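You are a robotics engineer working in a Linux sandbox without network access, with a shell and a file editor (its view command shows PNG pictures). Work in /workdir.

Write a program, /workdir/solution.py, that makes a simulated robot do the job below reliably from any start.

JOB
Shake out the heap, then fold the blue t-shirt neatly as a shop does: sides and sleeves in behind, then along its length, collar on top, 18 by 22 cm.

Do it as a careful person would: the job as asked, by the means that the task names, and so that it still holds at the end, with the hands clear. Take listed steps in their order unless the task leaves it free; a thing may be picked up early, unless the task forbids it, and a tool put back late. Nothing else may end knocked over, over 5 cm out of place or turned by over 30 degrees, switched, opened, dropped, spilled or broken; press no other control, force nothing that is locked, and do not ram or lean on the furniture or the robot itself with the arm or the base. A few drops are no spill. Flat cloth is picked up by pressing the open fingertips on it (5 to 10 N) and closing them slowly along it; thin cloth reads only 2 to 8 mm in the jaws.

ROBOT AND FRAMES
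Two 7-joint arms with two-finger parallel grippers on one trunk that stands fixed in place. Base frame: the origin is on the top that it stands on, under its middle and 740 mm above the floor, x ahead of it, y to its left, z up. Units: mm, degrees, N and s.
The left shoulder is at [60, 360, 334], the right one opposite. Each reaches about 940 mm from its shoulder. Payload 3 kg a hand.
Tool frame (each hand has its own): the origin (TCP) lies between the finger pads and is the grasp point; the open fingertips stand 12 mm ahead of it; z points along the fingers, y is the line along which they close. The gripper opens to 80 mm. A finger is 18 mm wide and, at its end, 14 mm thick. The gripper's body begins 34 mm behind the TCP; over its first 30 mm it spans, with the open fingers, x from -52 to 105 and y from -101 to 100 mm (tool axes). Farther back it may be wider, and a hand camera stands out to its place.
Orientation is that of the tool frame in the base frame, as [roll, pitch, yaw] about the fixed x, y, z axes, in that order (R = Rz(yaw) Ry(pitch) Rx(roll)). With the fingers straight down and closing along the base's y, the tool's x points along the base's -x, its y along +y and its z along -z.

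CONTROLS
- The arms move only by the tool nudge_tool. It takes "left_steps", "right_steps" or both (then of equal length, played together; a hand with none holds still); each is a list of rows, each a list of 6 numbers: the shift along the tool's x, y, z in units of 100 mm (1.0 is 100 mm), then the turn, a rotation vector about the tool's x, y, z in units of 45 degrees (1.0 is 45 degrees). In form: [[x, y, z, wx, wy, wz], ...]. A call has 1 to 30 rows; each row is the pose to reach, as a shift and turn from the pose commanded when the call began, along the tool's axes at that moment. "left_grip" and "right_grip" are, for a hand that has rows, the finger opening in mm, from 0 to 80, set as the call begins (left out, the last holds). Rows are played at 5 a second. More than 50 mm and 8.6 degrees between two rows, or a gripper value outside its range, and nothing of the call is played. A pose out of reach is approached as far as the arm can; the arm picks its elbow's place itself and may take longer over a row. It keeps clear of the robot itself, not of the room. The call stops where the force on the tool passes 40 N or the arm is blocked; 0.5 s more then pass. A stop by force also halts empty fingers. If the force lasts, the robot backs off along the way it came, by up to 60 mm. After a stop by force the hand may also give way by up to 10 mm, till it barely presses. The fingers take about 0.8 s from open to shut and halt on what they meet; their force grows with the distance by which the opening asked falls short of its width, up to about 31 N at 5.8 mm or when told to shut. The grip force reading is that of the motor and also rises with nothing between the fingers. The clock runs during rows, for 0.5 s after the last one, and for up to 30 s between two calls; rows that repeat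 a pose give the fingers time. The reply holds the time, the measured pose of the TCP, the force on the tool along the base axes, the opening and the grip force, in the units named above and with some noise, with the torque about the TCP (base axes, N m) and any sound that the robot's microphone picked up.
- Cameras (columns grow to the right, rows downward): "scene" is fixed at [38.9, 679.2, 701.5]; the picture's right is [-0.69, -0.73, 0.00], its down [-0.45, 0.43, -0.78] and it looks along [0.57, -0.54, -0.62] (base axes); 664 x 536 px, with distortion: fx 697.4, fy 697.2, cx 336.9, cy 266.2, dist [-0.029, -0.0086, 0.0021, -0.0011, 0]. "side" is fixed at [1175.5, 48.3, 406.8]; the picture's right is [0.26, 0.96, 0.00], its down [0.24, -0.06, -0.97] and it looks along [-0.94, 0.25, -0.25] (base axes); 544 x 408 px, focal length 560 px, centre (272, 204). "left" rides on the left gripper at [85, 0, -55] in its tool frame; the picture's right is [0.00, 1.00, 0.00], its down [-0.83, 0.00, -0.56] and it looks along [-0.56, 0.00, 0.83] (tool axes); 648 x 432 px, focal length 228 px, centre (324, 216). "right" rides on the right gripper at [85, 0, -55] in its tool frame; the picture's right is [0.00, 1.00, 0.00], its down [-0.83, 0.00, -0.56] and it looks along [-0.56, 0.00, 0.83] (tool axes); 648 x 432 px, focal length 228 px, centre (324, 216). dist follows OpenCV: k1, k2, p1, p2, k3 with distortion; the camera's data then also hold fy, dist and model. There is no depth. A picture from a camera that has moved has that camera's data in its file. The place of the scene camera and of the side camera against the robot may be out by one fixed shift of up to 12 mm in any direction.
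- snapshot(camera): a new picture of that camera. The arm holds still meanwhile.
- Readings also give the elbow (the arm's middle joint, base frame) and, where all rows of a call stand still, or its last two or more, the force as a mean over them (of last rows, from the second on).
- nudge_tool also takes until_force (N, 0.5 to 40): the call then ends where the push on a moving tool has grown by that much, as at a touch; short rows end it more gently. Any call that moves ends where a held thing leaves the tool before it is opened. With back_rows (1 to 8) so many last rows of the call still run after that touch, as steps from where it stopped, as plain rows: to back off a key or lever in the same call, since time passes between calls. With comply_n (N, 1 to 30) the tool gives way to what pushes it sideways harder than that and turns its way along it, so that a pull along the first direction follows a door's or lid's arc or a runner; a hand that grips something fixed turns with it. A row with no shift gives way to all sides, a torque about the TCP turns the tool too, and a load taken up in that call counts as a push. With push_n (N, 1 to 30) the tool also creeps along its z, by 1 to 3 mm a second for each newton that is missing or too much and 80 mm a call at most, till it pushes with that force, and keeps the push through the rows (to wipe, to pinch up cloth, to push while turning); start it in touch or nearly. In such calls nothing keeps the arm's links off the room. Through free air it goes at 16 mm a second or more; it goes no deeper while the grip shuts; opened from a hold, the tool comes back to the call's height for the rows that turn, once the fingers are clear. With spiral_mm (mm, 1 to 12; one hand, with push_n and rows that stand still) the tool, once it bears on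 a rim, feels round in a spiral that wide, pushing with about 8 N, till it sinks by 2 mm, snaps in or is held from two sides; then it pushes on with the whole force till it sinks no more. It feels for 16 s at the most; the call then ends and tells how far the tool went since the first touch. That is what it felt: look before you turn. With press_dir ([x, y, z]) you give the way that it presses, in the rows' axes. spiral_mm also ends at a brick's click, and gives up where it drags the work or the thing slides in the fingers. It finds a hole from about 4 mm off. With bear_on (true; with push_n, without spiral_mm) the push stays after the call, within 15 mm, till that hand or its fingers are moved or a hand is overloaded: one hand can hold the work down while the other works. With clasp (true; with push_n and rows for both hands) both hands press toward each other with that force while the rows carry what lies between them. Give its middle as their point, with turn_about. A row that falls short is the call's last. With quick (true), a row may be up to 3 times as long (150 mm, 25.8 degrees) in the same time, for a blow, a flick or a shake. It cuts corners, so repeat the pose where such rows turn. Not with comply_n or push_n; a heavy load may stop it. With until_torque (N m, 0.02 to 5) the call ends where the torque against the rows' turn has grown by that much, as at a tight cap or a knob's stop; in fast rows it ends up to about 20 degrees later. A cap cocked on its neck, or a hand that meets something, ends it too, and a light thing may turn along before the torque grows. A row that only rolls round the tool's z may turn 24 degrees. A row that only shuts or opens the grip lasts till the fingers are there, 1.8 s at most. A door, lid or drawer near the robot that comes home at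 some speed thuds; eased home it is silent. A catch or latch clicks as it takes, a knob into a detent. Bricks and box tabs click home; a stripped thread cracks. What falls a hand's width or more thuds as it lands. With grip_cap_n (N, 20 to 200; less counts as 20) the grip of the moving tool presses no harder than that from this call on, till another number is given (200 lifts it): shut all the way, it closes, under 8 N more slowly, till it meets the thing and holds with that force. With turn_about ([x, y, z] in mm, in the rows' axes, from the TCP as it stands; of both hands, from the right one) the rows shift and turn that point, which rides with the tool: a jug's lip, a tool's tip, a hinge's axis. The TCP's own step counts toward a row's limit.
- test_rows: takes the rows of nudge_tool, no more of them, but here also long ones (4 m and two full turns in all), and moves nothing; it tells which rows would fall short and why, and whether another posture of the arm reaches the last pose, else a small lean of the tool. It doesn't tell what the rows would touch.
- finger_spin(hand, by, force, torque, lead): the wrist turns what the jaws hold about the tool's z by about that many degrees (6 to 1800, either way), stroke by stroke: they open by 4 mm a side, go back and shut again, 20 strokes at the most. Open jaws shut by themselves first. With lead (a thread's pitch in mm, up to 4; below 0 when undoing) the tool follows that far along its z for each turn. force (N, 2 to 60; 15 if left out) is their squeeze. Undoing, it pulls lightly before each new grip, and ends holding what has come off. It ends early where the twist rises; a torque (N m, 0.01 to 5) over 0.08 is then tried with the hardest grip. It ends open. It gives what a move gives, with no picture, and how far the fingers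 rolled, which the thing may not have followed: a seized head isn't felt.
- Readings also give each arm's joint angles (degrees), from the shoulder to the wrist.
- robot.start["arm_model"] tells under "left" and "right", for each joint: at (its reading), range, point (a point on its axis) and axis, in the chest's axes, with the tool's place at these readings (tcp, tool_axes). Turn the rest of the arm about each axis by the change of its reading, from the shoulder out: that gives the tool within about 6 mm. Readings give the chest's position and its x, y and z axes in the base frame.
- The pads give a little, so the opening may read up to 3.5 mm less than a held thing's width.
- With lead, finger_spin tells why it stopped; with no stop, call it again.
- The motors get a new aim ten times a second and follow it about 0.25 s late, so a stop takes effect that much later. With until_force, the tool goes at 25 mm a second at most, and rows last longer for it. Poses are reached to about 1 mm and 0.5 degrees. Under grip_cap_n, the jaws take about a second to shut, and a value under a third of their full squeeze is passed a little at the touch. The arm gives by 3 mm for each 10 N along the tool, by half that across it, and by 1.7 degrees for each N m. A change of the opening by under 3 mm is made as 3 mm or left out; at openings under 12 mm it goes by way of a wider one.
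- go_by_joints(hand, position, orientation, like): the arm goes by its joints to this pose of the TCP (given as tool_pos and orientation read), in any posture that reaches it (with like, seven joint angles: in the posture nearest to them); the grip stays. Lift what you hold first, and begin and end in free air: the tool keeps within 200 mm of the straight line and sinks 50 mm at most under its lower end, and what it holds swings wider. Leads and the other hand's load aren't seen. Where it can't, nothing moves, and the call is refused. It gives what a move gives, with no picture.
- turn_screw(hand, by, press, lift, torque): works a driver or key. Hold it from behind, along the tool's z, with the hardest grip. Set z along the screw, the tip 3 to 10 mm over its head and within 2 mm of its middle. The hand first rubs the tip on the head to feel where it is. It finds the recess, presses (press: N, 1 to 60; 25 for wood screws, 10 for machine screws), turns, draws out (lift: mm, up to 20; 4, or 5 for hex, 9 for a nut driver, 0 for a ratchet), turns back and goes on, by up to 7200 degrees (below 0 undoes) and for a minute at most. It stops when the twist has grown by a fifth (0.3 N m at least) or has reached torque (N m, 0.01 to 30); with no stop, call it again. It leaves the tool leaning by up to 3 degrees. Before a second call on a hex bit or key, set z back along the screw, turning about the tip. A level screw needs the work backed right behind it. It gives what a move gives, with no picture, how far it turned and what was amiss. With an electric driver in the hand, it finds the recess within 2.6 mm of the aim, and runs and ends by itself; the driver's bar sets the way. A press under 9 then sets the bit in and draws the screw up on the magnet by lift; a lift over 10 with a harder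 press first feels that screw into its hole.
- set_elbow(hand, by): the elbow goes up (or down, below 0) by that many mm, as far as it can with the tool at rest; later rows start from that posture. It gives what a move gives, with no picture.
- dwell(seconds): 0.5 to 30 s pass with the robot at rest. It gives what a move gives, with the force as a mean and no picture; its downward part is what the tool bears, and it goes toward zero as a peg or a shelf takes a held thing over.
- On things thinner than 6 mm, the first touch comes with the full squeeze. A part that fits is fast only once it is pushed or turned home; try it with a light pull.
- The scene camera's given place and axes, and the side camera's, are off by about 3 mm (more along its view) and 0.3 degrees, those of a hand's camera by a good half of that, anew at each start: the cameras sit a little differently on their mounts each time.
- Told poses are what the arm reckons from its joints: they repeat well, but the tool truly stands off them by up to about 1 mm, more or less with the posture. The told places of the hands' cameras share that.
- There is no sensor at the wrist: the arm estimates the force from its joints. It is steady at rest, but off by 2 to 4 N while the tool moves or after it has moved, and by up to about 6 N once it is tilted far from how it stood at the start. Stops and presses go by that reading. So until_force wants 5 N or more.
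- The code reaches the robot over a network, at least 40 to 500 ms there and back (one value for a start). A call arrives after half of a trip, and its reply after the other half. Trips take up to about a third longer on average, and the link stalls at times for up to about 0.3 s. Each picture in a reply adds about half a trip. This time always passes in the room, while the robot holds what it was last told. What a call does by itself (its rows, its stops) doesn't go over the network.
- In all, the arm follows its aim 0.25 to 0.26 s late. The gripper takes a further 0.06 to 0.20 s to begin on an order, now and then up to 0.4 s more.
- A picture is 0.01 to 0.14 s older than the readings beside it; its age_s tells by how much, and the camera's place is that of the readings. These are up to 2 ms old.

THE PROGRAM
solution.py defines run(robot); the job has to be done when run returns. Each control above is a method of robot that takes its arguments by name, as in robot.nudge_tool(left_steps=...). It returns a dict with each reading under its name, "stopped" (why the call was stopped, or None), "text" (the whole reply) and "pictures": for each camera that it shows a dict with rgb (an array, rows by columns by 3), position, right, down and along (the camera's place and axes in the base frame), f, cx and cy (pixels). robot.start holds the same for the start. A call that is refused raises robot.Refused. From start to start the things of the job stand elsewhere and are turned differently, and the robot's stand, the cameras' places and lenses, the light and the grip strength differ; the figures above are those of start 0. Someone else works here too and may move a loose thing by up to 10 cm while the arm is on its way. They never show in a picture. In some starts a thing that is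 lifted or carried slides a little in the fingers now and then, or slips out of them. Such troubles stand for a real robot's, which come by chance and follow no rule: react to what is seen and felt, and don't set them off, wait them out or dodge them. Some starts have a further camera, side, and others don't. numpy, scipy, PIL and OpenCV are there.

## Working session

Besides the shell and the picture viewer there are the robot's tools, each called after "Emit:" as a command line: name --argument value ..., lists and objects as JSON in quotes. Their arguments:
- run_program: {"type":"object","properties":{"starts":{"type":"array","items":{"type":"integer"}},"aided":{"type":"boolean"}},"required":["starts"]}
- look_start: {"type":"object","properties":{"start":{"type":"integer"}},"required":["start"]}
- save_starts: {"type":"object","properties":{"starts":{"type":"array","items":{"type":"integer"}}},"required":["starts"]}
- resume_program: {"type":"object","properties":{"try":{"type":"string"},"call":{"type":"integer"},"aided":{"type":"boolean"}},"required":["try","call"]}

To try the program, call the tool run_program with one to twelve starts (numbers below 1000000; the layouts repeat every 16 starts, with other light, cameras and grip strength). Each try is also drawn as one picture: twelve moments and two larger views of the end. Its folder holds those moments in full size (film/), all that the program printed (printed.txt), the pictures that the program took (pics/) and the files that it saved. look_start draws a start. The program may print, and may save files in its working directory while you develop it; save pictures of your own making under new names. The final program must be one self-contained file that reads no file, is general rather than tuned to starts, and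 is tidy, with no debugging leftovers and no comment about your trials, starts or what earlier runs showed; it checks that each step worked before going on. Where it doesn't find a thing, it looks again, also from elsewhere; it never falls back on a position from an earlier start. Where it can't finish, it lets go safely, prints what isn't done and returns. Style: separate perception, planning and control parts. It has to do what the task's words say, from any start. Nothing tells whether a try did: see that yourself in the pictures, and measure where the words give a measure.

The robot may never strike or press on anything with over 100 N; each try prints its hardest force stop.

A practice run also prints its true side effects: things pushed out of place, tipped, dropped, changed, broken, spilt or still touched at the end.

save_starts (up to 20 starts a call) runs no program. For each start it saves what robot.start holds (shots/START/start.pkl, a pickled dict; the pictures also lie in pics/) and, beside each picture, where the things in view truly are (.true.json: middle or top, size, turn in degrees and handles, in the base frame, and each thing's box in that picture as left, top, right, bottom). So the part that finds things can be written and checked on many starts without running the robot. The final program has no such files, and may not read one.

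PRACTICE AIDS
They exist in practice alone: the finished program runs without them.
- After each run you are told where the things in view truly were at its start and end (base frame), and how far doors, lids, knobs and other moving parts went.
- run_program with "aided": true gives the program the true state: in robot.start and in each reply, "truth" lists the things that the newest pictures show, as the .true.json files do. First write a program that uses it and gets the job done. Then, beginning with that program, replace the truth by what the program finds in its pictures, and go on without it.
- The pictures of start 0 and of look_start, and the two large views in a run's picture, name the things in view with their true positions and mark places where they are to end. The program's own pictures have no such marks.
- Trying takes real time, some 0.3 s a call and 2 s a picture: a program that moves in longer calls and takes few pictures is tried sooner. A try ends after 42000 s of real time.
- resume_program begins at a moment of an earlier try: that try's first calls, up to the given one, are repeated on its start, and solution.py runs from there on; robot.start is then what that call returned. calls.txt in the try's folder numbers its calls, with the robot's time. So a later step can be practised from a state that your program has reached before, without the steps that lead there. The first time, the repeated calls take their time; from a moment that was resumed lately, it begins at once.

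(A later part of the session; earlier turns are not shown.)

View /workdir/v/a.png

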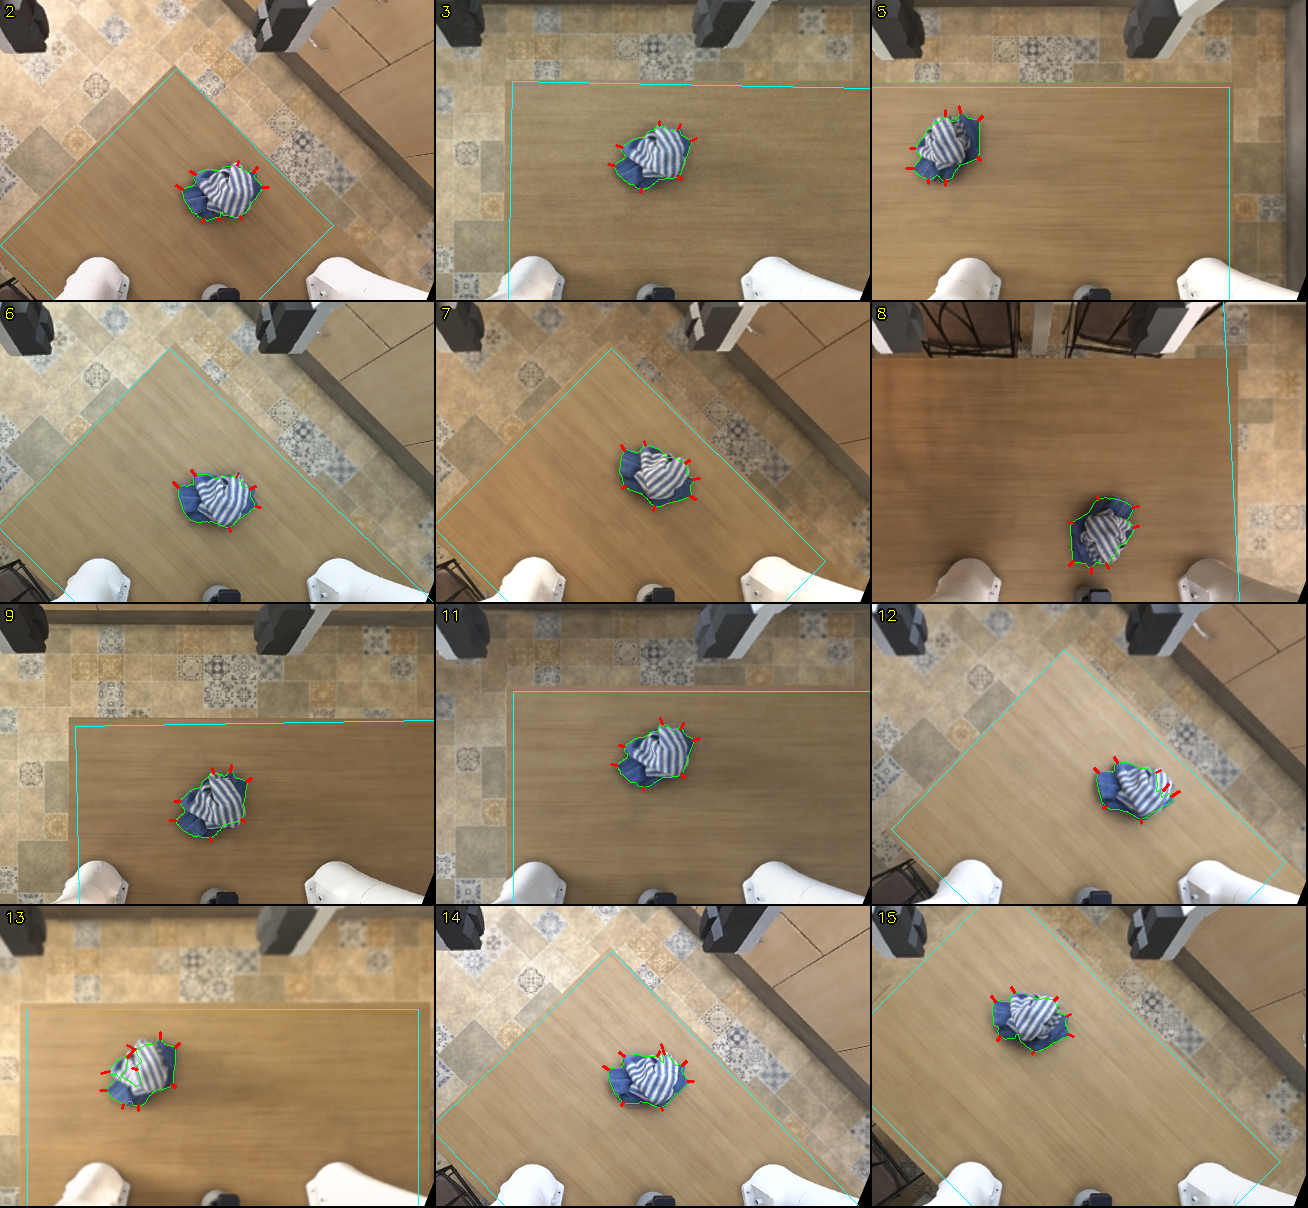

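View /workdir/v/b.png

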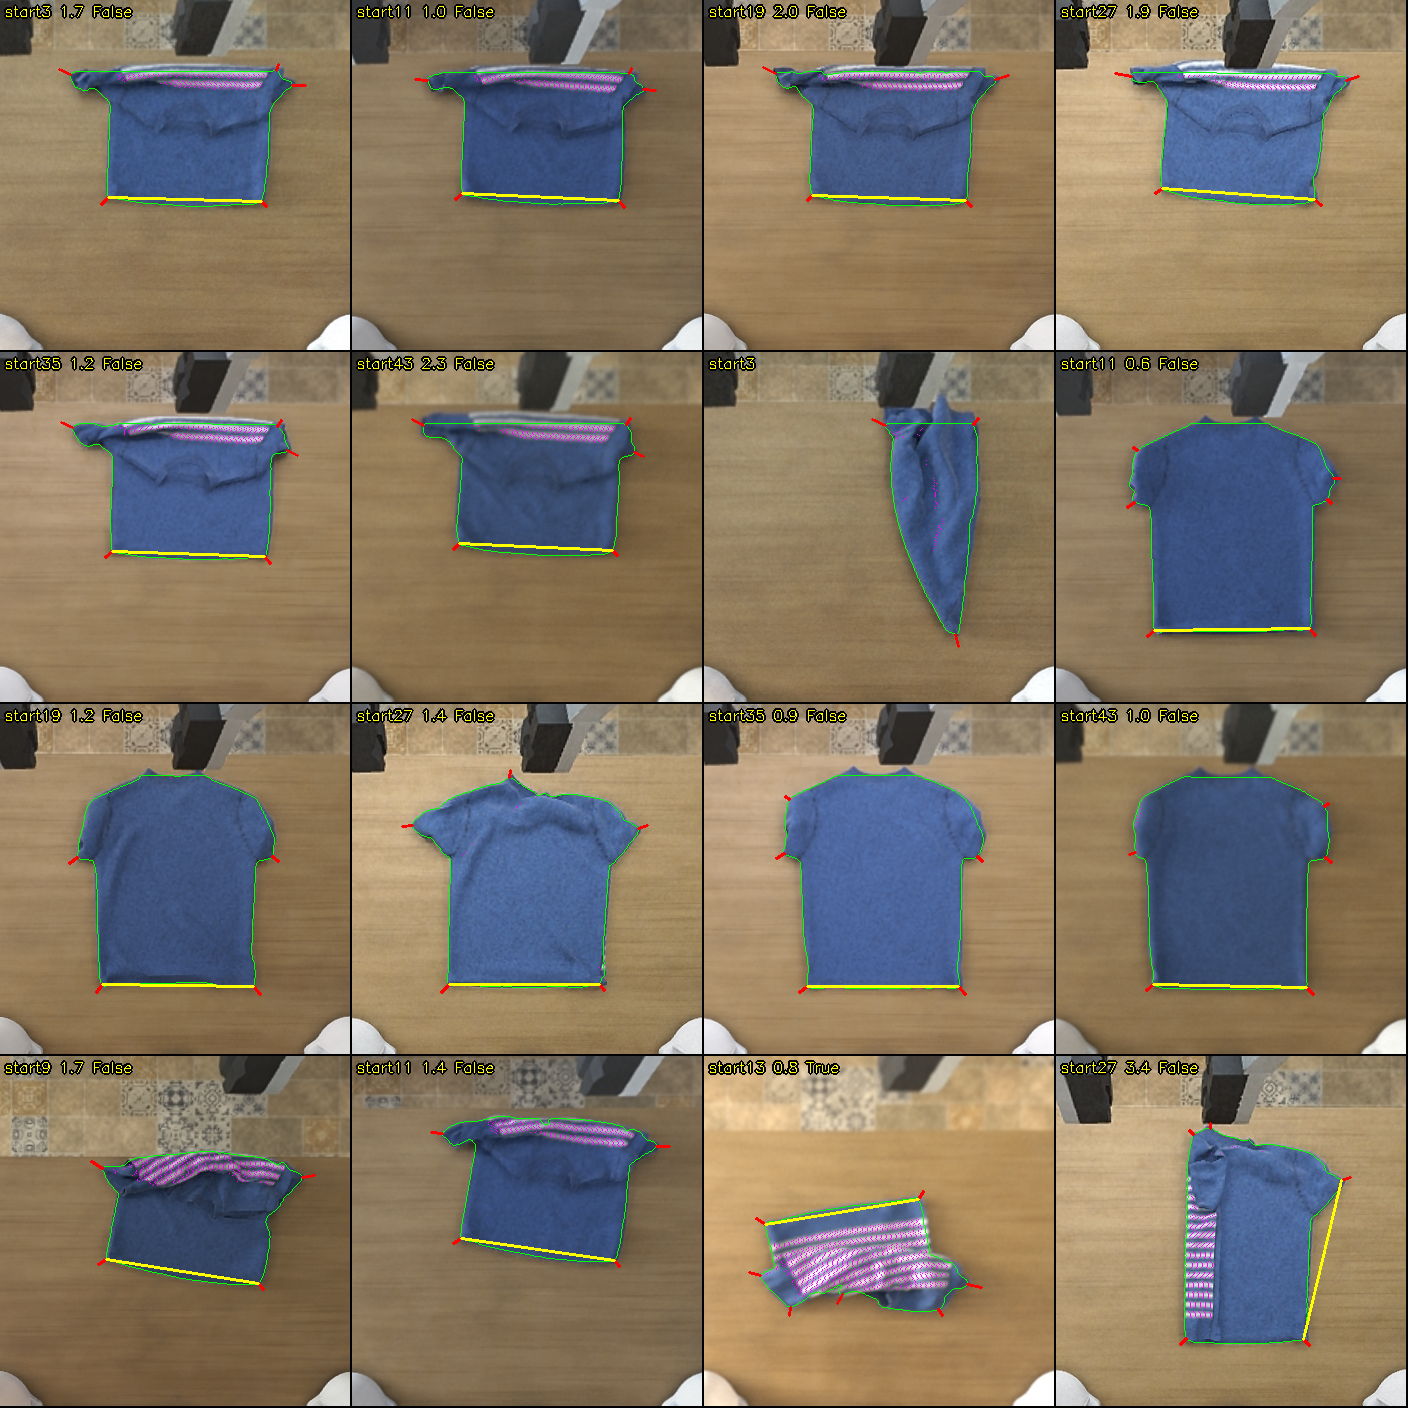

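```bash
cd /workdir; ls; ls dev runs; wc -l dev/*.py; cat dev/p1_head.py
```

```text
dev
pics
runs
shots
solution.py
start0
v
dev:
base.py
base2.py
chk.py
draw.py
e1.py
e2.py
e3.py
e4.py
e5.py
fake.py
kin.py
p1_head.py
p2_perc.py
show.py
t1.py
t2.py
tabs.pkl
viz.py

runs:
002_start1
003_start1
004_start11
004_start12
004_start13
004_start14
004_start15
004_start2
004_start3
004_start5
004_start6
004_start7
004_start8
004_start9
005_start11
005_start13
005_start14
005_start15
005_start3
005_start9
006_start11
006_start14
006_start2
006_start3
006_start6
006_start9
007_start11
007_start19
007_start27
007_start3
007_start35
007_start43
   73 dev/base.py
   93 dev/base2.py
   24 dev/chk.py
   13 dev/draw.py
   14 dev/e1.py
    4 dev/e2.py
   42 dev/e3.py
   23 dev/e4.py
   45 dev/e5.py
   23 dev/fake.py
   40 dev/kin.py
   66 dev/p1_head.py
  272 dev/p2_perc.py
   17 dev/show.py
   19 dev/t1.py
   21 dev/t2.py
   24 dev/viz.py
  813 total
"""Shake out a heaped t-shirt and fold it shop style with two arms.

The shirt is opened by two corners of its outline, taken up again by the hem, shaken and laid
on its striped front. Both sides are folded onto the plain back, then the collar end is folded
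over the hem. The hand cameras look at the result of every step before the next is chosen.

Lengths are in mm and angles in degrees, in the base frame. A tool pose is
[x, y, z, yaw, tilt, roll]: with all angles zero the fingers point down and close along y.
"""
from dataclasses import dataclass

import cv2
import numpy as np
from scipy import ndimage
from scipy.spatial.transform import Rotation

HANDS = ("left", "right")
SIDE = {"left": 1.0, "right": -1.0}
UP = np.array([0.0, 0.0, 1.0])

FOLDED_WIDTH, FOLDED_LENGTH = 180.0, 220.0
HEM_WIDTH, SHIRT_LENGTH, SLEEVE_SPAN = 315.0, 435.0, 420.0


# ---------------------------------------------------------------- geometry

def dot(a, b):
    return (a * b).sum(-1)


def norm(v):
    return np.linalg.norm(v, axis=-1)


def unit(v):
    return v / np.maximum(norm(v), 1e-9)[..., None]


def left_of(v):
    return np.stack([-v[..., 1], v[..., 0]], -1)


def heading(v):
    return np.degrees(np.arctan2(v[..., 1], v[..., 0]))


def direction(angle):
    return np.stack([np.cos(np.radians(angle)), np.sin(np.radians(angle))], -1)


@dataclass
class Frame:
    """Axes on the table: u runs from the hem to the collar, v to the left of it."""
    origin: np.ndarray
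    along: np.ndarray

    @property
    def across(self):
        return left_of(self.along)

    def to_base(self, uv):
        return self.origin + np.asarray(uv, float) @ np.array([self.along, self.across])

    def from_base(self, xy):
        return (np.asarray(xy, float) - self.origin) @ np.array([self.along, self.across]).T
```

```bash
cd /workdir/dev; cat p2_perc.py
```

```text
# ---------------------------------------------------------------- perception

CELL = 2.0
GRID = np.stack(np.meshgrid(np.arange(0, 1000, CELL), np.arange(-850, 850, CELL), indexing="ij"), -1)
FEET = np.array([[0, 0, 55], [60, 360, 80], [60, -360, 80]], float)  # x, y, radius of mast and arms
FINGER_ROW = 0.63  # share of a hand camera's rows that the gripper leaves free
STRIDE = 3.0  # between the points of an outline


def blur(image, millimetres):
    return cv2.GaussianBlur(image.astype(np.float32), (0, 0), millimetres / CELL)


def disc(radius):
    size = 2 * int(round(radius / CELL)) + 1
    return cv2.getStructuringElement(cv2.MORPH_ELLIPSE, (size, size))


def grow(mask, radius):
    return cv2.dilate(mask.astype(np.uint8), disc(radius)) > 0


def shrink(mask, radius):
    return ~grow(~mask, radius)


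def sample(image, points):
    cells = np.round((np.asarray(points) - GRID[0, 0]) / CELL).astype(int)
    cells = np.clip(cells, 0, np.array(image.shape[:2]) - 1)
    return image[cells[..., 0], cells[..., 1]]


def foot_clearance(points):
    return (norm(points[..., None, :] - FEET[:, :2]) - FEET[:, 2]).min(-1)


class View:
    """A hand camera's picture, mapped onto a level plane just over the table."""

    def __init__(self, picture, height):
        rays = np.dstack([GRID, np.full(GRID.shape[:2], height)]) - picture["position"]
        depth = np.maximum(rays @ picture["along"], 1.0)
        column = picture["cx"] + picture["f"] * (rays @ picture["right"]) / depth
        row = picture["cy"] + picture["f"] * (rays @ picture["down"]) / depth
        rows, columns = picture["rgb"].shape[:2]
        self.seen = (column > 1) & (column < columns - 2) & (row > 1) & (row < FINGER_ROW * rows)
        rgb = cv2.remap(picture["rgb"], column.astype(np.float32), row.astype(np.float32), cv2.INTER_LINEAR)
        self.log = np.log(blur(rgb, 1.4) + 6)
        tint = self.log[..., 2] - self.log[..., 0]
        warm = tint[self.seen]
        tint -= np.median(warm[warm < np.percentile(warm, 10) + 0.25])
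        self.blue = self.seen & (tint > 0.75)
        self.cloth = self.seen & (tint > 0.42) & grow(self.blue, 14)
        self.cloth |= shrink(grow(self.blue, 12), 12) & (tint > 0.25)

    def stripes(self, shirt):
        """The white lines that only the shirt's front has."""
        red = self.log[..., 0]
        ground = red[self.blue & shirt]
        if not ground.size:
            return np.zeros_like(shirt)
        ridge = blur(red, 2) - blur(cv2.erode(red, disc(12)), 4)
        return shrink(shirt, 6) & self.seen & (red > np.median(ground) + 0.4) & (ridge > 0.35)


@dataclass
class Table:
    frame: Frame
    low: np.ndarray
    high: np.ndarray

    def margin(self, points):
        """How far points lie inside the table's edges."""
        uv = self.frame.from_base(points)
        return np.minimum(uv - self.low, self.high - uv).min(-1)


def find_table(pictures):
    """The rectangle in which two views agree when they are mapped onto the table's height."""
    first, second = (View(picture, 0.0) for picture in pictures)
    change = blur(first.log - second.log, 3)
    mismatch = np.log(blur(np.abs(change - blur(change, 20)).mean(-1), 5) + 1e-4)
    known = shrink(first.seen & second.seen, 20) & ~grow(first.blue | second.blue, 45)
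    known &= (foot_clearance(GRID) > 60) & (GRID[..., 0] > 120)
    if known.sum() < 20000:
        return None
    threshold = np.mean(np.percentile(mismatch[known], [15, 85]))
    known[::2] = known[:, ::2] = False
    points, vote = GRID[known], np.clip(threshold - mismatch[known], -0.3, 0.3)
    edges, middle = np.arange(-1400, 1401, 5.0), 280
    best, table = 0.0, None
    for angle in np.arange(0, 90, 1.0):
        frame = Frame(np.array([200.0, 0.0]), direction(angle))
        sums = np.histogram2d(*frame.from_base(points).T, (edges, edges), weights=vote)[0]
        sums = np.pad(sums.cumsum(0).cumsum(1), ((1, 0), (1, 0)))
        low, high = [middle - 30] * 2, [middle + 30] * 2
        for axis in (0, 1) * 3:
            band = sums.take(high[1 - axis], 1 - axis) - sums.take(low[1 - axis], 1 - axis)
            low[axis] = band[:middle].argmin()
            high[axis] = len(band) - 1 - band[:middle:-1].argmax()
        score = band[high[1]] - band[low[1]]
        if score > best:
            best, table = score, Table(frame, edges[low], edges[high])
    return table


@dataclass
class Corner:
    index: int
    point: np.ndarray
    inward: np.ndarray
    turn: float


class Sight:
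    """The shirt as it lies: its footprint, stripes, outline (anticlockwise) and corners."""

    def __init__(self, views, mask):
        self.mask = mask
        self.area = mask.sum() * CELL ** 2
        self.centre = GRID[mask].mean(0)
        self.whole = not (grow(mask, 8) & ~np.any([view.seen for view in views], 0)).any()
        self.stripes = np.any([view.stripes(mask) for view in views], 0)
        self.outline = self._trace()
        self.corners = self._corners()

    def _trace(self):
        contours = cv2.findContours(self.mask.astype(np.uint8), cv2.RETR_EXTERNAL, cv2.CHAIN_APPROX_NONE)[0]
        cells = max(contours, key=len)[:, 0]
        points = ndimage.gaussian_filter1d(GRID[cells[:, 1], cells[:, 0]], 1.0, axis=0, mode="wrap")
        if dot(left_of(points), np.roll(points, -1, 0)).sum() < 0:
            points = points[::-1]
        points = np.vstack([points, points[0]])
        run = np.r_[0, norm(np.diff(points, axis=0)).cumsum()]
        even = np.arange(0, run[-1], STRIDE)
        return np.stack([np.interp(even, run, column) for column in points.T], -1)

    def _corners(self, reach=9):
        before = unit(self.outline - np.roll(self.outline, reach, 0))
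        after = unit(np.roll(self.outline, -reach, 0) - self.outline)
        turn = np.degrees(np.arctan2(dot(left_of(before), after), dot(before, after)))
        peak = (turn == ndimage.maximum_filter1d(turn, 2 * reach + 1, mode="wrap")) & (turn > 38)
        return [Corner(i, self.outline[i], unit(after[i] - before[i]), turn[i]) for i in np.flatnonzero(peak)]

    def striped(self, points):
        """The share of these points that lie in the striped print."""
        return sample(grow(self.stripes, 6), points).mean()


def find_shirt(pictures, height=5.0):
    """The largest blue patch that all views show, or None."""
    views = [View(picture, height) for picture in pictures]
    mask = np.any([view.cloth for view in views], 0) & (foot_clearance(GRID) > 0)
    mask &= np.all([ndimage.binary_fill_holes(view.cloth) | ~view.seen for view in views], 0)
    labels, count = ndimage.label(grow(shrink(mask, 3), 3))
    if not count:
        return None
    blue = np.any([view.blue for view in views], 0)
    sizes = ndimage.sum(blue, labels, np.arange(1, count + 1))
    if sizes.max() * CELL ** 2 < 4000:
        return None
    return Sight(views, ndimage.binary_fill_holes(labels == sizes.argmax() + 1))


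def still_there(picture, sight, point):
    """Does a close view show cloth around this point, where the last look found it?"""
    view = View(picture, 5.0)
    expected = shrink(sight.mask, 5) & view.seen & (norm(GRID - point) < 35)
    return expected.sum() < 40 or view.cloth[expected].mean() > 0.7


@dataclass
class Hem:
    frame: Frame
    width: float
    corners: tuple  # at +v, at -v
    face_up: bool
    doubt: float


def find_hem(sight):
    """The stretch of the outline that is most like the hem: straight, plain, between two corners."""
    hems = []
    count = len(sight.outline)
    for first in sight.corners:
        for second in sight.corners:
            width = norm(second.point - first.point)
            steps = (second.index - first.index) % count
            if not 0.82 * HEM_WIDTH < width < 1.11 * HEM_WIDTH or steps * STRIDE > 1.25 * width:
                continue
            edge = sight.outline[(first.index + np.arange(steps)) % count]
            frame = Frame((first.point + second.point) / 2, left_of(unit(second.point - first.point)))
            middle = edge[steps // 6:-steps // 6]
            body = middle + frame.along * np.arange(50, 95, 4)[:, None, None]
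            doubt = (abs(width - HEM_WIDTH) / 22 + np.ptp(frame.from_base(edge)[:, 0]) / 16
                     + sum(max(72 - c.turn, c.turn - 115, 0) / 25 for c in (first, second))
                     + 4 * sight.striped(middle + 11 * frame.along)
                     + 4 * (1 - sample(sight.mask, body).mean()))
            hems.append(Hem(frame, width, (first, second), sight.striped(body) > 0.45, doubt))
    return min((hem for hem in hems if hem.doubt < 4.2), key=lambda hem: hem.doubt, default=None)


class Shape:
    """An outline in axes fitted to its long sides, with the origin in the middle of the hem."""

    def __init__(self, sight, along, reach=230.0):
        self.sight = sight
        self.frame = Frame(sight.centre, along)
        for _ in range(4):
            self.points = self.frame.from_base(sight.outline)
            start = np.percentile(self.points[:, 0], 4)
            rows = start + np.arange(30, reach, 10)
            middles = np.array([(self.edge(u, 1) - self.edge(u, -1)) / 2 for u in rows])
            half = len(rows) // 2
            slope = np.median((middles[-half:] - middles[:half]) / (rows[-half] - rows[0]))
            origin = self.frame.to_base([start, np.median(middles - slope * (rows - start))])
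            self.frame = Frame(origin, unit(self.frame.along + slope * self.frame.across))
        self.points = self.frame.from_base(sight.outline)
        self.length = self.points[:, 0].max()
        self.widths = np.array([self.edge(u, 1) + self.edge(u, -1) for u in np.arange(30, reach, 10)])
        self.width = np.median(self.widths)

    def edge(self, u, side):
        """How far the cloth reaches to one side (+1 or -1) at this height."""
        away = np.abs(self.points[:, 0] - u)
        return (side * self.points[away <= away.min() + STRIDE, 1]).max()

    def end(self, v, way):
        """Where the cloth ends toward the collar (+1) or the hem (-1) on this line."""
        away = np.abs(self.points[:, 1] - v)
        return way * (way * self.points[away <= away.min() + STRIDE, 0]).max()

    def farthest(self, way, low=-np.inf, high=np.inf):
        """The point between two heights that lies farthest in a direction (u, v)."""
        part = self.points[(self.points[:, 0] > low) & (self.points[:, 0] < high)]
        return (part if len(part) else self.points)[((part if len(part) else self.points) @ way).argmax()]

    def striped(self, us, vs):
        return self.sight.striped(self.frame.to_base(np.stack(np.meshgrid(us, vs), -1)))


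def flat_faults(shape):
    """What keeps a shirt from lying open on its front; empty if it is ready to be folded."""
    shoulders = [shape.end(v, 1) for v in (-90, 90)]
    checks = {
        "body not spread": shape.widths.min() > 0.9 * HEM_WIDTH and shape.widths.max() < 1.1 * HEM_WIDTH,
        "wrong length": abs(shape.length - SHIRT_LENGTH) < 28,
        "hem not straight": np.ptp([shape.end(v, -1) for v in np.linspace(-110, 110, 9)]) < 28,
        "shoulders not spread": min(shoulders) > SHIRT_LENGTH - 52 and np.ptp(shoulders) < 28,
        "front showing": shape.striped(np.arange(50, 330, 4), np.arange(-110, 111, 4)) < 0.12,
    }
    return [fault for fault, fine in checks.items() if not fine]


def package_faults(shape):
    """What keeps the folded shirt from being a neat package of the right size, collar on top."""
    width, length = package_size(shape)
    chest = shape.striped(np.arange(length - 70, length - 15, 3), np.arange(-55, 56, 3))
    checks = {
        "wrong width": abs(width - FOLDED_WIDTH) < 20,
        "wrong length": abs(length - FOLDED_LENGTH) < 22,
        "not square": shape.sight.area > 0.82 * width * length,
        "front not on top": chest > 0.3,
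    }
    return [fault for fault, fine in checks.items() if not fine]


def package_size(shape):
    length, width = np.ptp(shape.points, axis=0)
    return width, length
```

```bash
cd /workdir/dev; cat kin.py base2.py
```

```text
import numpy as np
SIDE = {"left": 1.0, "right": -1.0}
UP = np.array([0.0, 0.0, 1.0])

def unit(v):
    return v / np.maximum(np.linalg.norm(v, axis=-1, keepdims=True), 1e-9)

def dot(a, b):
    return (a * b).sum(-1)

ARM_RADII = np.array([65, 65, 55, 55, 60, 55, 50, 32, 32, 32, 24, 30.0])
BODY = np.array([[0, 0, 30, 55], [25, 0, 100, 45], [-40, 0, 220, 25], [-65, 0, 340, 25], [-100, 0, 480, 25]]
                + [[60, y, z, 75] for y in (-360, 360) for z in (40, 140, 240, 334)], float)
def gaps(a, ra, b, rb):
    return (np.linalg.norm(a[..., :, None, :] - b[..., None, :, :], axis=-1) - ra[:, None] - rb).min((-1, -2))

def posture(hand, p, R):
    S = np.array([60.0, 360.0 * SIDE[hand], 334.0])
    x, y, z = R[..., 0], R[..., 1], R[..., 2]
    head = p - 207.0 * z
    ahead = unit((head - S) * [1, 1, 0])
    fore = np.zeros_like(ahead)
    for _ in range(3):
        lean = fore + 0.8 * ahead
        out = unit(lean - dot(lean, z)[..., None] * z)
        W = head - 88.0 * out
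        span = np.linalg.norm(W - S, axis=-1)
        line = unit(W - S)
        d = np.clip(span, 200.0, 715.0)[..., None]
        a = (326.6 ** 2 - 392.8 ** 2 + d * d) / (2 * d)
        rise = unit(UP - line[..., 2:] * line)
        E = S + a * line + np.sqrt(326.6 ** 2 - a * a) * rise
        limb = unit(W - E)
        fore = unit(limb - 0.215 * np.cross(np.cross(line, rise), limb))
    bend = np.degrees(np.arctan2(dot(fore, out), dot(fore, z)))
    twist = (-SIDE[hand] * np.degrees(np.arctan2(dot(out, y), -dot(out, x))) + 225) % 360 - 225
    balls = np.stack([(S + E) / 2, E, E + (W - E) / 3, E + (W - E) * 2 / 3, W, head, p - 130 * z,
                      p - 66 * z, p - 66 * z + 72 * y, p - 66 * z - 72 * y, p + 88 * x - 57 * z, p - 15 * z], -2)
    body = gaps(balls[..., 3:, :], ARM_RADII[3:], BODY[:, :3], BODY[:, 3])
    return balls, dict(near=span - 212, far=715 - span, bend=bend + 33, tw1=twist + 209, tw2=119 - twist, body=body)
import time, pickle, os, re, itertools
import numpy as np, cv2
from scipy.spatial.transform import Rotation
HANDS=('left','right')
FLIP=np.diag([-1.,1,-1])
def axes(pose):
    pose=np.asarray(pose,float)
    a=pose[...,[5,4,3]]*[1,-1,1]
    return (Rotation.from_euler('xyz',a.reshape(-1,3),degrees=True).as_matrix()@FLIP).reshape(pose.shape[:-1]+(3,3))
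def wrap_yaw(hand,yaw):
    mid=-70*SIDE[hand]
    return (yaw-mid+180)%360-180+mid
def slack(hand,poses):
    b,m=posture(hand,poses[...,:3],axes(poses))
    return b,np.min([m['near']-10,m['far'],2*m['bend'],2*(m['tw1']-10),2*m['tw2'],m['body']-10],0)
def heading(v): return np.degrees(np.arctan2(v[1],v[0]))
def choose(paths,yaws,tilts=(-24,-12,0,12,24)):
    """paths: hand -> (n,3) points; yaws: hand -> list of (yaw,cost). returns hand -> (yaw,tilt)"""
    C={}
    for h,P in paths.items():
        c=np.array([(wrap_yaw(h,y+f),t,k+abs(t)*0.5+abs(wrap_yaw(h,y+f)+45*SIDE[h])*0.03) for y,k in yaws[h] for f in (0,180) for t in tilts])
        poses=np.zeros((len(c),len(P),6)); poses[...,:3]=P; poses[...,3]=c[:,:1]; poses[...,4]=c[:,1:2]
        b,s=slack(h,poses); C[h]=(c,b,s.min(1))
    (cl,bl,sl),(cr,br,sr)=C['left'],C['right']
    g=gaps(bl[:,None],ARM_RADII,br[None],ARM_RADII).min(-1)-25
    s=np.minimum(np.minimum(sl[:,None],sr[None]),g)
    sc=np.minimum(s,30)*3-cl[:,2:]-cr[:,2]
    i,j=np.unravel_index(sc.argmax(),sc.shape)
    print('choose',cl[i,:2].round(),cr[j,:2].round(),'slack',round(s[i,j]))
    return {'left':cl[i,:2],'right':cr[j,:2]}
class Bot:
    def __init__(s,robot):
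        s.r=robot; s.last=dict(robot.start); s.n=0
    def pose(s,h):
        R=Rotation.from_euler('xyz',s.last[h+'_orientation'],degrees=True).as_matrix()@FLIP
        roll,pitch,yaw=Rotation.from_matrix(R).as_euler('xyz',degrees=True)
        return np.array([*s.last[h+'_tool_pos'],wrap_yaw(h,yaw),-pitch,roll])
    def note(s,r):
        s.last={**s.last,**r}
        for k,v in r.items():
            if 'short' in k: print('  SHORT',k,v)
        if r['stopped']: print('  STOP',r['stopped'][:100])
        return r
    def play(s,paths,grip={},**kw):
        n=max(len(v) for v in paths.values())
        for i in range(0,n,30):
            a={}
            for h,v in paths.items():
                v=np.array(v[i:i+30]); p0=s.pose(h); R0=axes(p0)
                a[h+'_steps']=np.hstack([(v[:,:3]-p0[:3])@R0/100,Rotation.from_matrix(R0.T@axes(v)).as_rotvec(degrees=True)/45]).tolist()
                if h in grip and i==0: a[h+'_grip']=grip[h]
            r=s.note(s.r.nudge_tool(**a,**kw))
            if r['stopped']: break
        return r
    def move(s,goals,step=45,grip={},hold=0,astep=8.2,**kw):
        goals={h:np.vstack([s.pose(h),np.atleast_2d(g)]) for h,g in goals.items()}
        out={h:[] for h in goals}
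        n=len(next(iter(goals.values()))); step=np.broadcast_to(step,n-1)
        for k in range(n-1):
            m=max(max(np.linalg.norm(g[k+1,:3]-g[k,:3])/step[k],np.linalg.norm(g[k+1,3:]-g[k,3:])/astep) for g in goals.values())
            m=max(1,int(np.ceil(m)))
            for h,g in goals.items(): out[h]+=[g[k]+(g[k+1]-g[k])*(j+1)/m for j in range(m)]
        for h in out: out[h]+=[out[h][-1]]*hold
        return s.play(out,grip,**kw)
    def still(s,hands=HANDS,n=1,grip=None,**kw):
        a={h+'_steps':[[0]*6]*n for h in hands}
        if grip is not None: a.update({h+'_grip':grip for h in hands})
        return s.note(s.r.nudge_tool(**a,**kw))
    def snap(s,cam,tag=''):
        r=s.note(s.r.snapshot(camera=cam))
        p=dict(r['pictures'][cam]); p['truth']=r.get('truth'); p['cam']=cam
        p['state']={k:v for k,v in s.last.items() if k not in('pictures','text')}
        s.n+=1
        pickle.dump(p,open(f'snap_{s.n:03d}_{tag}_{cam}.pkl','wb'))
        return p
    def truth(s):
        return s.last['truth'][0]
    def brief(b,tag):
        r=b.last; T=b.truth() if r.get('truth') else {}
        I=lambda v: None if v is None else np.round(v).astype(int).tolist()
        with open('log.txt','a') as f: print(tag,'t',r['clock'],'w',round(time.time()%10000),*[f"{h[0]} {r[h+'_tool_pos']} F{I(r[h+'_ft_force'])} gap {r[h+'_finger_gap']}" for h in HANDS],I(T.get('own_corners')),I(T.get('neck')),T.get('lies_open'),T.get('top_z'),file=f)
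def start_no(): return int(re.search(r'start(\d+)',os.getcwd()).group(1))
def P6(p,z,o,roll=0): return np.array([p[0],p[1],z,o[0],o[1],roll],float)
def pinch(b,P,O,op=40,mode=0,z0=110):
    b.move({h:[P6(P[h],z0,O[h]),P6(P[h],45,O[h]),P6(P[h],21,O[h])] for h in P},step=[45,45,15],grip={h:op for h in P}); b.brief('near')
    b.still(list(P),2,push_n=7); b.brief('pressed')
    if mode==0: b.still(list(P),1,grip=0)
    elif mode==1: b.still(list(P),1,grip=0,grip_cap_n=200)
    elif mode==2: b.still(list(P),1,grip=0,push_n=7)
    b.brief('closed')
def look(b,tag,c=(380,0),z=480):
    b.move({h:[b.pose(h)+[0,0,70,0,0,0],[c[0]-20,c[1]+150*SIDE[h],z,0,-18,0]] for h in HANDS},grip={h:b.last[h+'_finger_gap'].__round__() for h in HANDS} and {}); 
    b.brief(tag); return [b.snap(h,tag) for h in HANDS]
```

```bash
cd /workdir/dev; cat e5.py; cat t2.py; cat draw.py; cat fake.py; cat show.py; cat viz.py
```

```text
def run(robot):
    b=Bot(robot); s=start_no(); T=b.truth()
    V={3:dict(mode=0,shake=0,hem=45,drag=45,top='tip',cl='par'),19:dict(mode=0,shake=1,hem=45,drag=45,top='sh',cl='perp'),35:dict(mode=2,shake=2,hem=0,drag=45,top='mid',cl='par'),
       11:dict(mode=0,shake=2,hem=90,drag=30,top='sh',cl='par'),27:dict(mode=1,shake=0,hem=90,drag=100,top='mid',cl='perp'),43:dict(mode=0,shake=1,hem=0,drag=100,top='tip',cl='perp')}[s]
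    print(V)
    tips=sorted([np.array(p,float) for p in T['own_corners'][2:]],key=lambda p:-p[1])
    u=unit((tips[0]-tips[1])*[1,1,0]); a=heading(u)-90
    P={'left':tips[0]-u*12,'right':tips[1]+u*12}; O={'left':(a-90,12),'right':(a+90,12)}
    pinch(b,P,O,40,V['mode'],150)
    def two(x,z,w,O): return {h:P6([x,SIDE[h]*w/2],z,O[h]) for h in HANDS}
    seq=lambda *ws:{h:[w[h] for w in ws] for h in HANDS}
    O1={'left':(-90,0),'right':(90,0)}
    b.move(seq({h:P6(P[h],80,O[h]) for h in HANDS},two(330,330,395,O1),two(330,330,395,O1),two(560,60,390,O1),two(600,30,380,O1))); b.brief('laid')
    b.still(grip=45); look(b,'one')
    T=b.truth(); hem=sorted([np.array(p,float) for p in T['own_corners'][:2]],key=lambda p:-p[1])
    u=unit((hem[0]-hem[1])*[1,1,0]); n=np.array([u[1],-u[0],0]); a=heading(u)-90
    P={'left':hem[0]-u*14+n*14,'right':hem[1]+u*14+n*14}
    O={h:(a-SIDE[h]*V['hem'],0) for h in HANDS}
    pinch(b,P,O,40,V['mode'])
    O1={h:(-SIDE[h]*V['hem'],0) for h in HANDS}; O2={h:(-SIDE[h]*V['hem'],{0:-20,45:-20,90:-20}[V['hem']]) for h in HANDS}
    w=275
    b.move(seq({h:P6(P[h],80,O[h]) for h in HANDS},two(520,520,w,O1))); b.brief('hung')
    if V['shake']==1: b.play(seq(*[two(520+dx,520+dz,w,O1) for dx,dz in [(50,30),(-50,-20),(50,30),(-50,-20),(0,0),(0,0)]]),quick=True)
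    if V['shake']==2: b.play(seq(*[two(520,520+dz,w,O1) for dz in (60,-50,60,-50,0,0)]),quick=True)
    b.snap('side','hung'); b.snap('scene','hung')
    b.move(seq(two(630,470,w,O1))); b.brief('far')
    b.move(seq(two(610,400,w,O1),two(260,60,w,O2),two(215,25,w,O2)),step=V['drag'],quick=V['drag']>50); b.brief('laid')
    b.still(grip=45); look(b,'two')
    T=b.truth(); C=np.array(T['own_corners'],float); C[:,2]=0; neck=np.array(T['neck'],float)*[1,1,0]
    o=C[:2].mean(0); v=unit(C[0]-C[1]); v*=np.sign(v[1]); u=np.array([v[1],-v[0],0]); L=(neck-o)@u
    hem=max(C[:2],key=lambda p:p@v); tip=max(C[2:],key=lambda p:p@v); sh=neck+v*135-u*25
    top={'tip':tip-v*18,'sh':sh,'mid':(tip+sh)/2-v*8}[V['top']]
    P={'right':hem-v*14+u*16,'left':top}
    def arc(p):
        r=(p-o)@v-88; c=p-v*r
        return np.array([c+v*r*np.cos(t)+UP*(20+0.8*r*np.sin(t)) for t in np.radians([0,30,60,90,120,150,180])])
    A={h:arc(P[h]) for h in HANDS}
    y=heading(u)-(90 if V['cl']=='par' else 0)
    O=choose(A,{h:[(y,0)] for h in HANDS})
    b.move({h:P6(P[h],200,O[h]) for h in HANDS})
    pinch(b,P,O,35,V['mode'])
    b.move({h:[P6(p,p[2]+3,O[h]) for p in A[h][1:]] for h in HANDS},step=25); b.brief('folded')
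    b.snap('side','f'); b.snap('scene','f')
    b.still(grip=30); b.brief('open')
    b.move({h:b.pose(h)+[0,0,150,0,0,0] for h in HANDS}); look(b,'three'); b.snap('side','e'); b.snap('scene','e')
from draw import *
import time
exec(open('/tmp/perc.py').read())
ims=[]; tabs={}
for s in [2,3,5,6,7,8,9,11,12,13,14,15]:
    P=[load(f) for f in sorted(glob.glob(f'../runs/004_start{s}/snap*'))]
    t=time.time(); T=find_table(P); t1=time.time(); S=find_shirt(P); t2=time.time()
    im=draw_sight(P[0],S,3,find_hem(S),(0,900,-650,650))
    q=T.frame.to_base([T.low,[T.low[0],T.high[1]],T.high,[T.high[0],T.low[1]]])
    cv2.polylines(im,[np.array([px(a,3,900,650) for a in q])],True,(255,255,0),1)
    ims.append(label(im,s)); tabs[s]=(T.frame.origin,T.frame.along,T.low,T.high)
print(t1-t,t2-t1); pickle.dump(tabs,open('tabs.pkl','wb'))
cv2.imwrite('../v/a.png',grid(ims,3))
ims=[]
for d,tag in [(f'007_start{s}',t) for t in ('one','two') for s in (3,11,19,27,35,43)]+[(f'005_start{s}','00[56]') for s in (9,11,13)]+[('007_start27','three')]:
    P=[load(f) for f in sorted(glob.glob(f'../runs/{d}/snap*{tag}_*'))]
    S=find_shirt(P); H=find_hem(S); t=f'{d[4:]} '
    if H:
        sh=Shape(S,H.frame.along); t+=f'{H.doubt:.1f} {H.face_up}'; print(d,tag,round(H.width),round(sh.width),round(sh.length),[round(sh.end(v,1)) for v in (-90,0,90)],flat_faults(sh))
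    ims.append(label(draw_sight(P[0],S,2,H,M=globals()),t))
cv2.imwrite('../v/b.png',grid(ims,4))
from viz import *
def px(q,res,x1=760,y1=350): return (int(round((y1-q[1])/res)),int(round((x1-q[0])/res)))
def draw_sight(p,S,res=1.6,hem=None,box=(60,760,-350,350),M=None):
    im=ortho(p,*box,res,5); f=lambda q:px(q,res,box[1],box[3])
    if S is None: return im
    if M:
        for q in M['GRID'][S.stripes][::5]:
            a=f(q)
            if 0<=a[0]<im.shape[1] and 0<=a[1]<im.shape[0]: im[a[1],a[0]]=(255,0,255)
    cv2.polylines(im,[np.array([f(q) for q in S.outline])],True,(0,255,0),1)
    for c in S.corners: cv2.line(im,f(c.point),f(c.point-c.inward*c.turn/4),(0,0,255),2)
    if hem: cv2.line(im,f(hem.corners[0].point),f(hem.corners[1].point),(0,255,255),2)
    return im
"""kinematic stand-in for syntax checks"""
import numpy as np,pickle,os,sys,runpy
from scipy.spatial.transform import Rotation as Ro
class Fake:
    class Refused(Exception): pass
    def __init__(s,n,truths=None):
        s.start=pickle.load(open(f'/workdir/shots/{n%16}/start.pkl','rb')); s.st={k:v for k,v in s.start.items() if k!='pictures'}
        import json
        s.start['truth']=s.st['truth']=json.load(open(f'/workdir/shots/{n%16}/pics/000_scene.true.json'))['things']; s.truths=truths or []; s.k=0
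    def nudge_tool(s,**a):
        for h in ('left','right'):
            if h+'_steps' in a:
                r=np.array(a[h+'_steps'],float); assert len(r)<=30
                f=3 if a.get('quick') else 1
                d=np.diff(np.vstack([np.zeros(6),r]),axis=0); assert np.linalg.norm(d[:,:3],axis=1).max()<=0.5*f, d
                Q=Ro.from_rotvec(np.vstack([np.zeros(3),r[:,3:]*45]),degrees=True); assert np.degrees((Q[:-1].inv()*Q[1:]).magnitude()).max()<=8.6*f
                R=Ro.from_euler('xyz',s.st[h+'_orientation'],degrees=True)
                s.st[h+'_tool_pos']=(s.st[h+'_tool_pos']+R.apply(r[-1,:3]*100)).round(1).tolist(); s.st[h+'_orientation']=(R*Q[-1]).as_euler('xyz',degrees=True).tolist()
        s.st['clock']+=0.2*len(r)+0.7
        return dict(s.st,pictures={})
    def snapshot(s,camera):
        if camera=='left' and s.truths: s.st['truth']=[s.truths.pop(0)]
        return dict(stopped=None,pictures={camera:s.start['pictures'][camera]},truth=s.st['truth'])
import sys
from viz import *
run,pat=sys.argv[1],sys.argv[2]; res=float(sys.argv[3]) if len(sys.argv)>3 else 1.6; n=int(sys.argv[4]) if len(sys.argv)>4 else 3
ims=[]
for d in sorted(glob.glob(f'../runs/{run}_start*'),key=lambda d:int(d.split('start')[1])):
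    for pt in pat.split(','):
      for f in sorted(glob.glob(f'{d}/snap_*{pt}.pkl')):
        p=load(f); t=d.split('start')[1]+' '+f.split('snap_')[1][:-4]
        if p['cam'] in('left','right'):
            im=ortho(p,60,760,-350,350,res,3)
            if p.get('truth'):
                T=p['truth'][0]
                for q in T['own_corners']+[T['neck']]: cv2.circle(im,(int((350-q[1])/res),int((760-q[0])/res)),2,(0,0,255),-1)
                t+=f" {T['lies_open']}"
        else: im=cv2.resize(p['rgb'][:,:,::-1],(int(700/res),int(700/res*0.78)),interpolation=cv2.INTER_AREA)
        ims.append(label(im,t))
cv2.imwrite('../v/a.png',grid(ims,n))
import pickle,glob,numpy as np,cv2,json,os
def project(p,P):
    d=P-p['position']
    z=d@p['along']; x=(d@p['right'])/z; y=(d@p['down'])/z
    if 'dist' in p:
        k1,k2,p1,p2,k3=p['dist'][:5]; r2=x*x+y*y; k=1+k1*r2+k2*r2*r2+k3*r2**3
        x,y=x*k+2*p1*x*y+p2*(r2+2*x*x), y*k+p1*(r2+2*y*y)+2*p2*x*y
    u=p['f']*x+p['cx']; v=p.get('fy',p['f'])*y+p['cy']
    u=np.where(z>1,u,-1e4); return u,v
def ortho(p,x0=-100,x1=1000,y0=-900,y1=900,res=4,z=0):
    X,Y=np.meshgrid(np.arange(x1,x0,-res),np.arange(y1,y0,-res),indexing='ij')
    u,v=project(p,np.stack([X,Y,np.full(X.shape,z)],-1).astype(float))
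    return cv2.remap(p['rgb'],u.astype(np.float32),v.astype(np.float32),cv2.INTER_LINEAR)[:,:,::-1].copy()
def load(f): return pickle.load(open(f,'rb'))
def loadpic(f):
    p={k:(np.array(v) if isinstance(v,list) else v) for k,v in json.load(open(f[:-4]+'.json')).items()}
    p['rgb']=cv2.imread(f)[:,:,::-1].copy(); return p
def grid(ims,n):
    h=max(i.shape[0] for i in ims); w=max(i.shape[1] for i in ims)
    ims=[cv2.copyMakeBorder(i,0,h-i.shape[0]+2,0,w-i.shape[1]+2,cv2.BORDER_CONSTANT) for i in ims]
    ims=ims+[np.zeros_like(ims[0])]*((-len(ims))%n)
    return np.vstack([np.hstack(ims[i:i+n]) for i in range(0,len(ims),n)])
def label(im,t):
    cv2.putText(im,str(t),(4,16),0,0.5,(0,0,0),3); cv2.putText(im,str(t),(4,16),0,0.5,(0,255,255),1); return im
```

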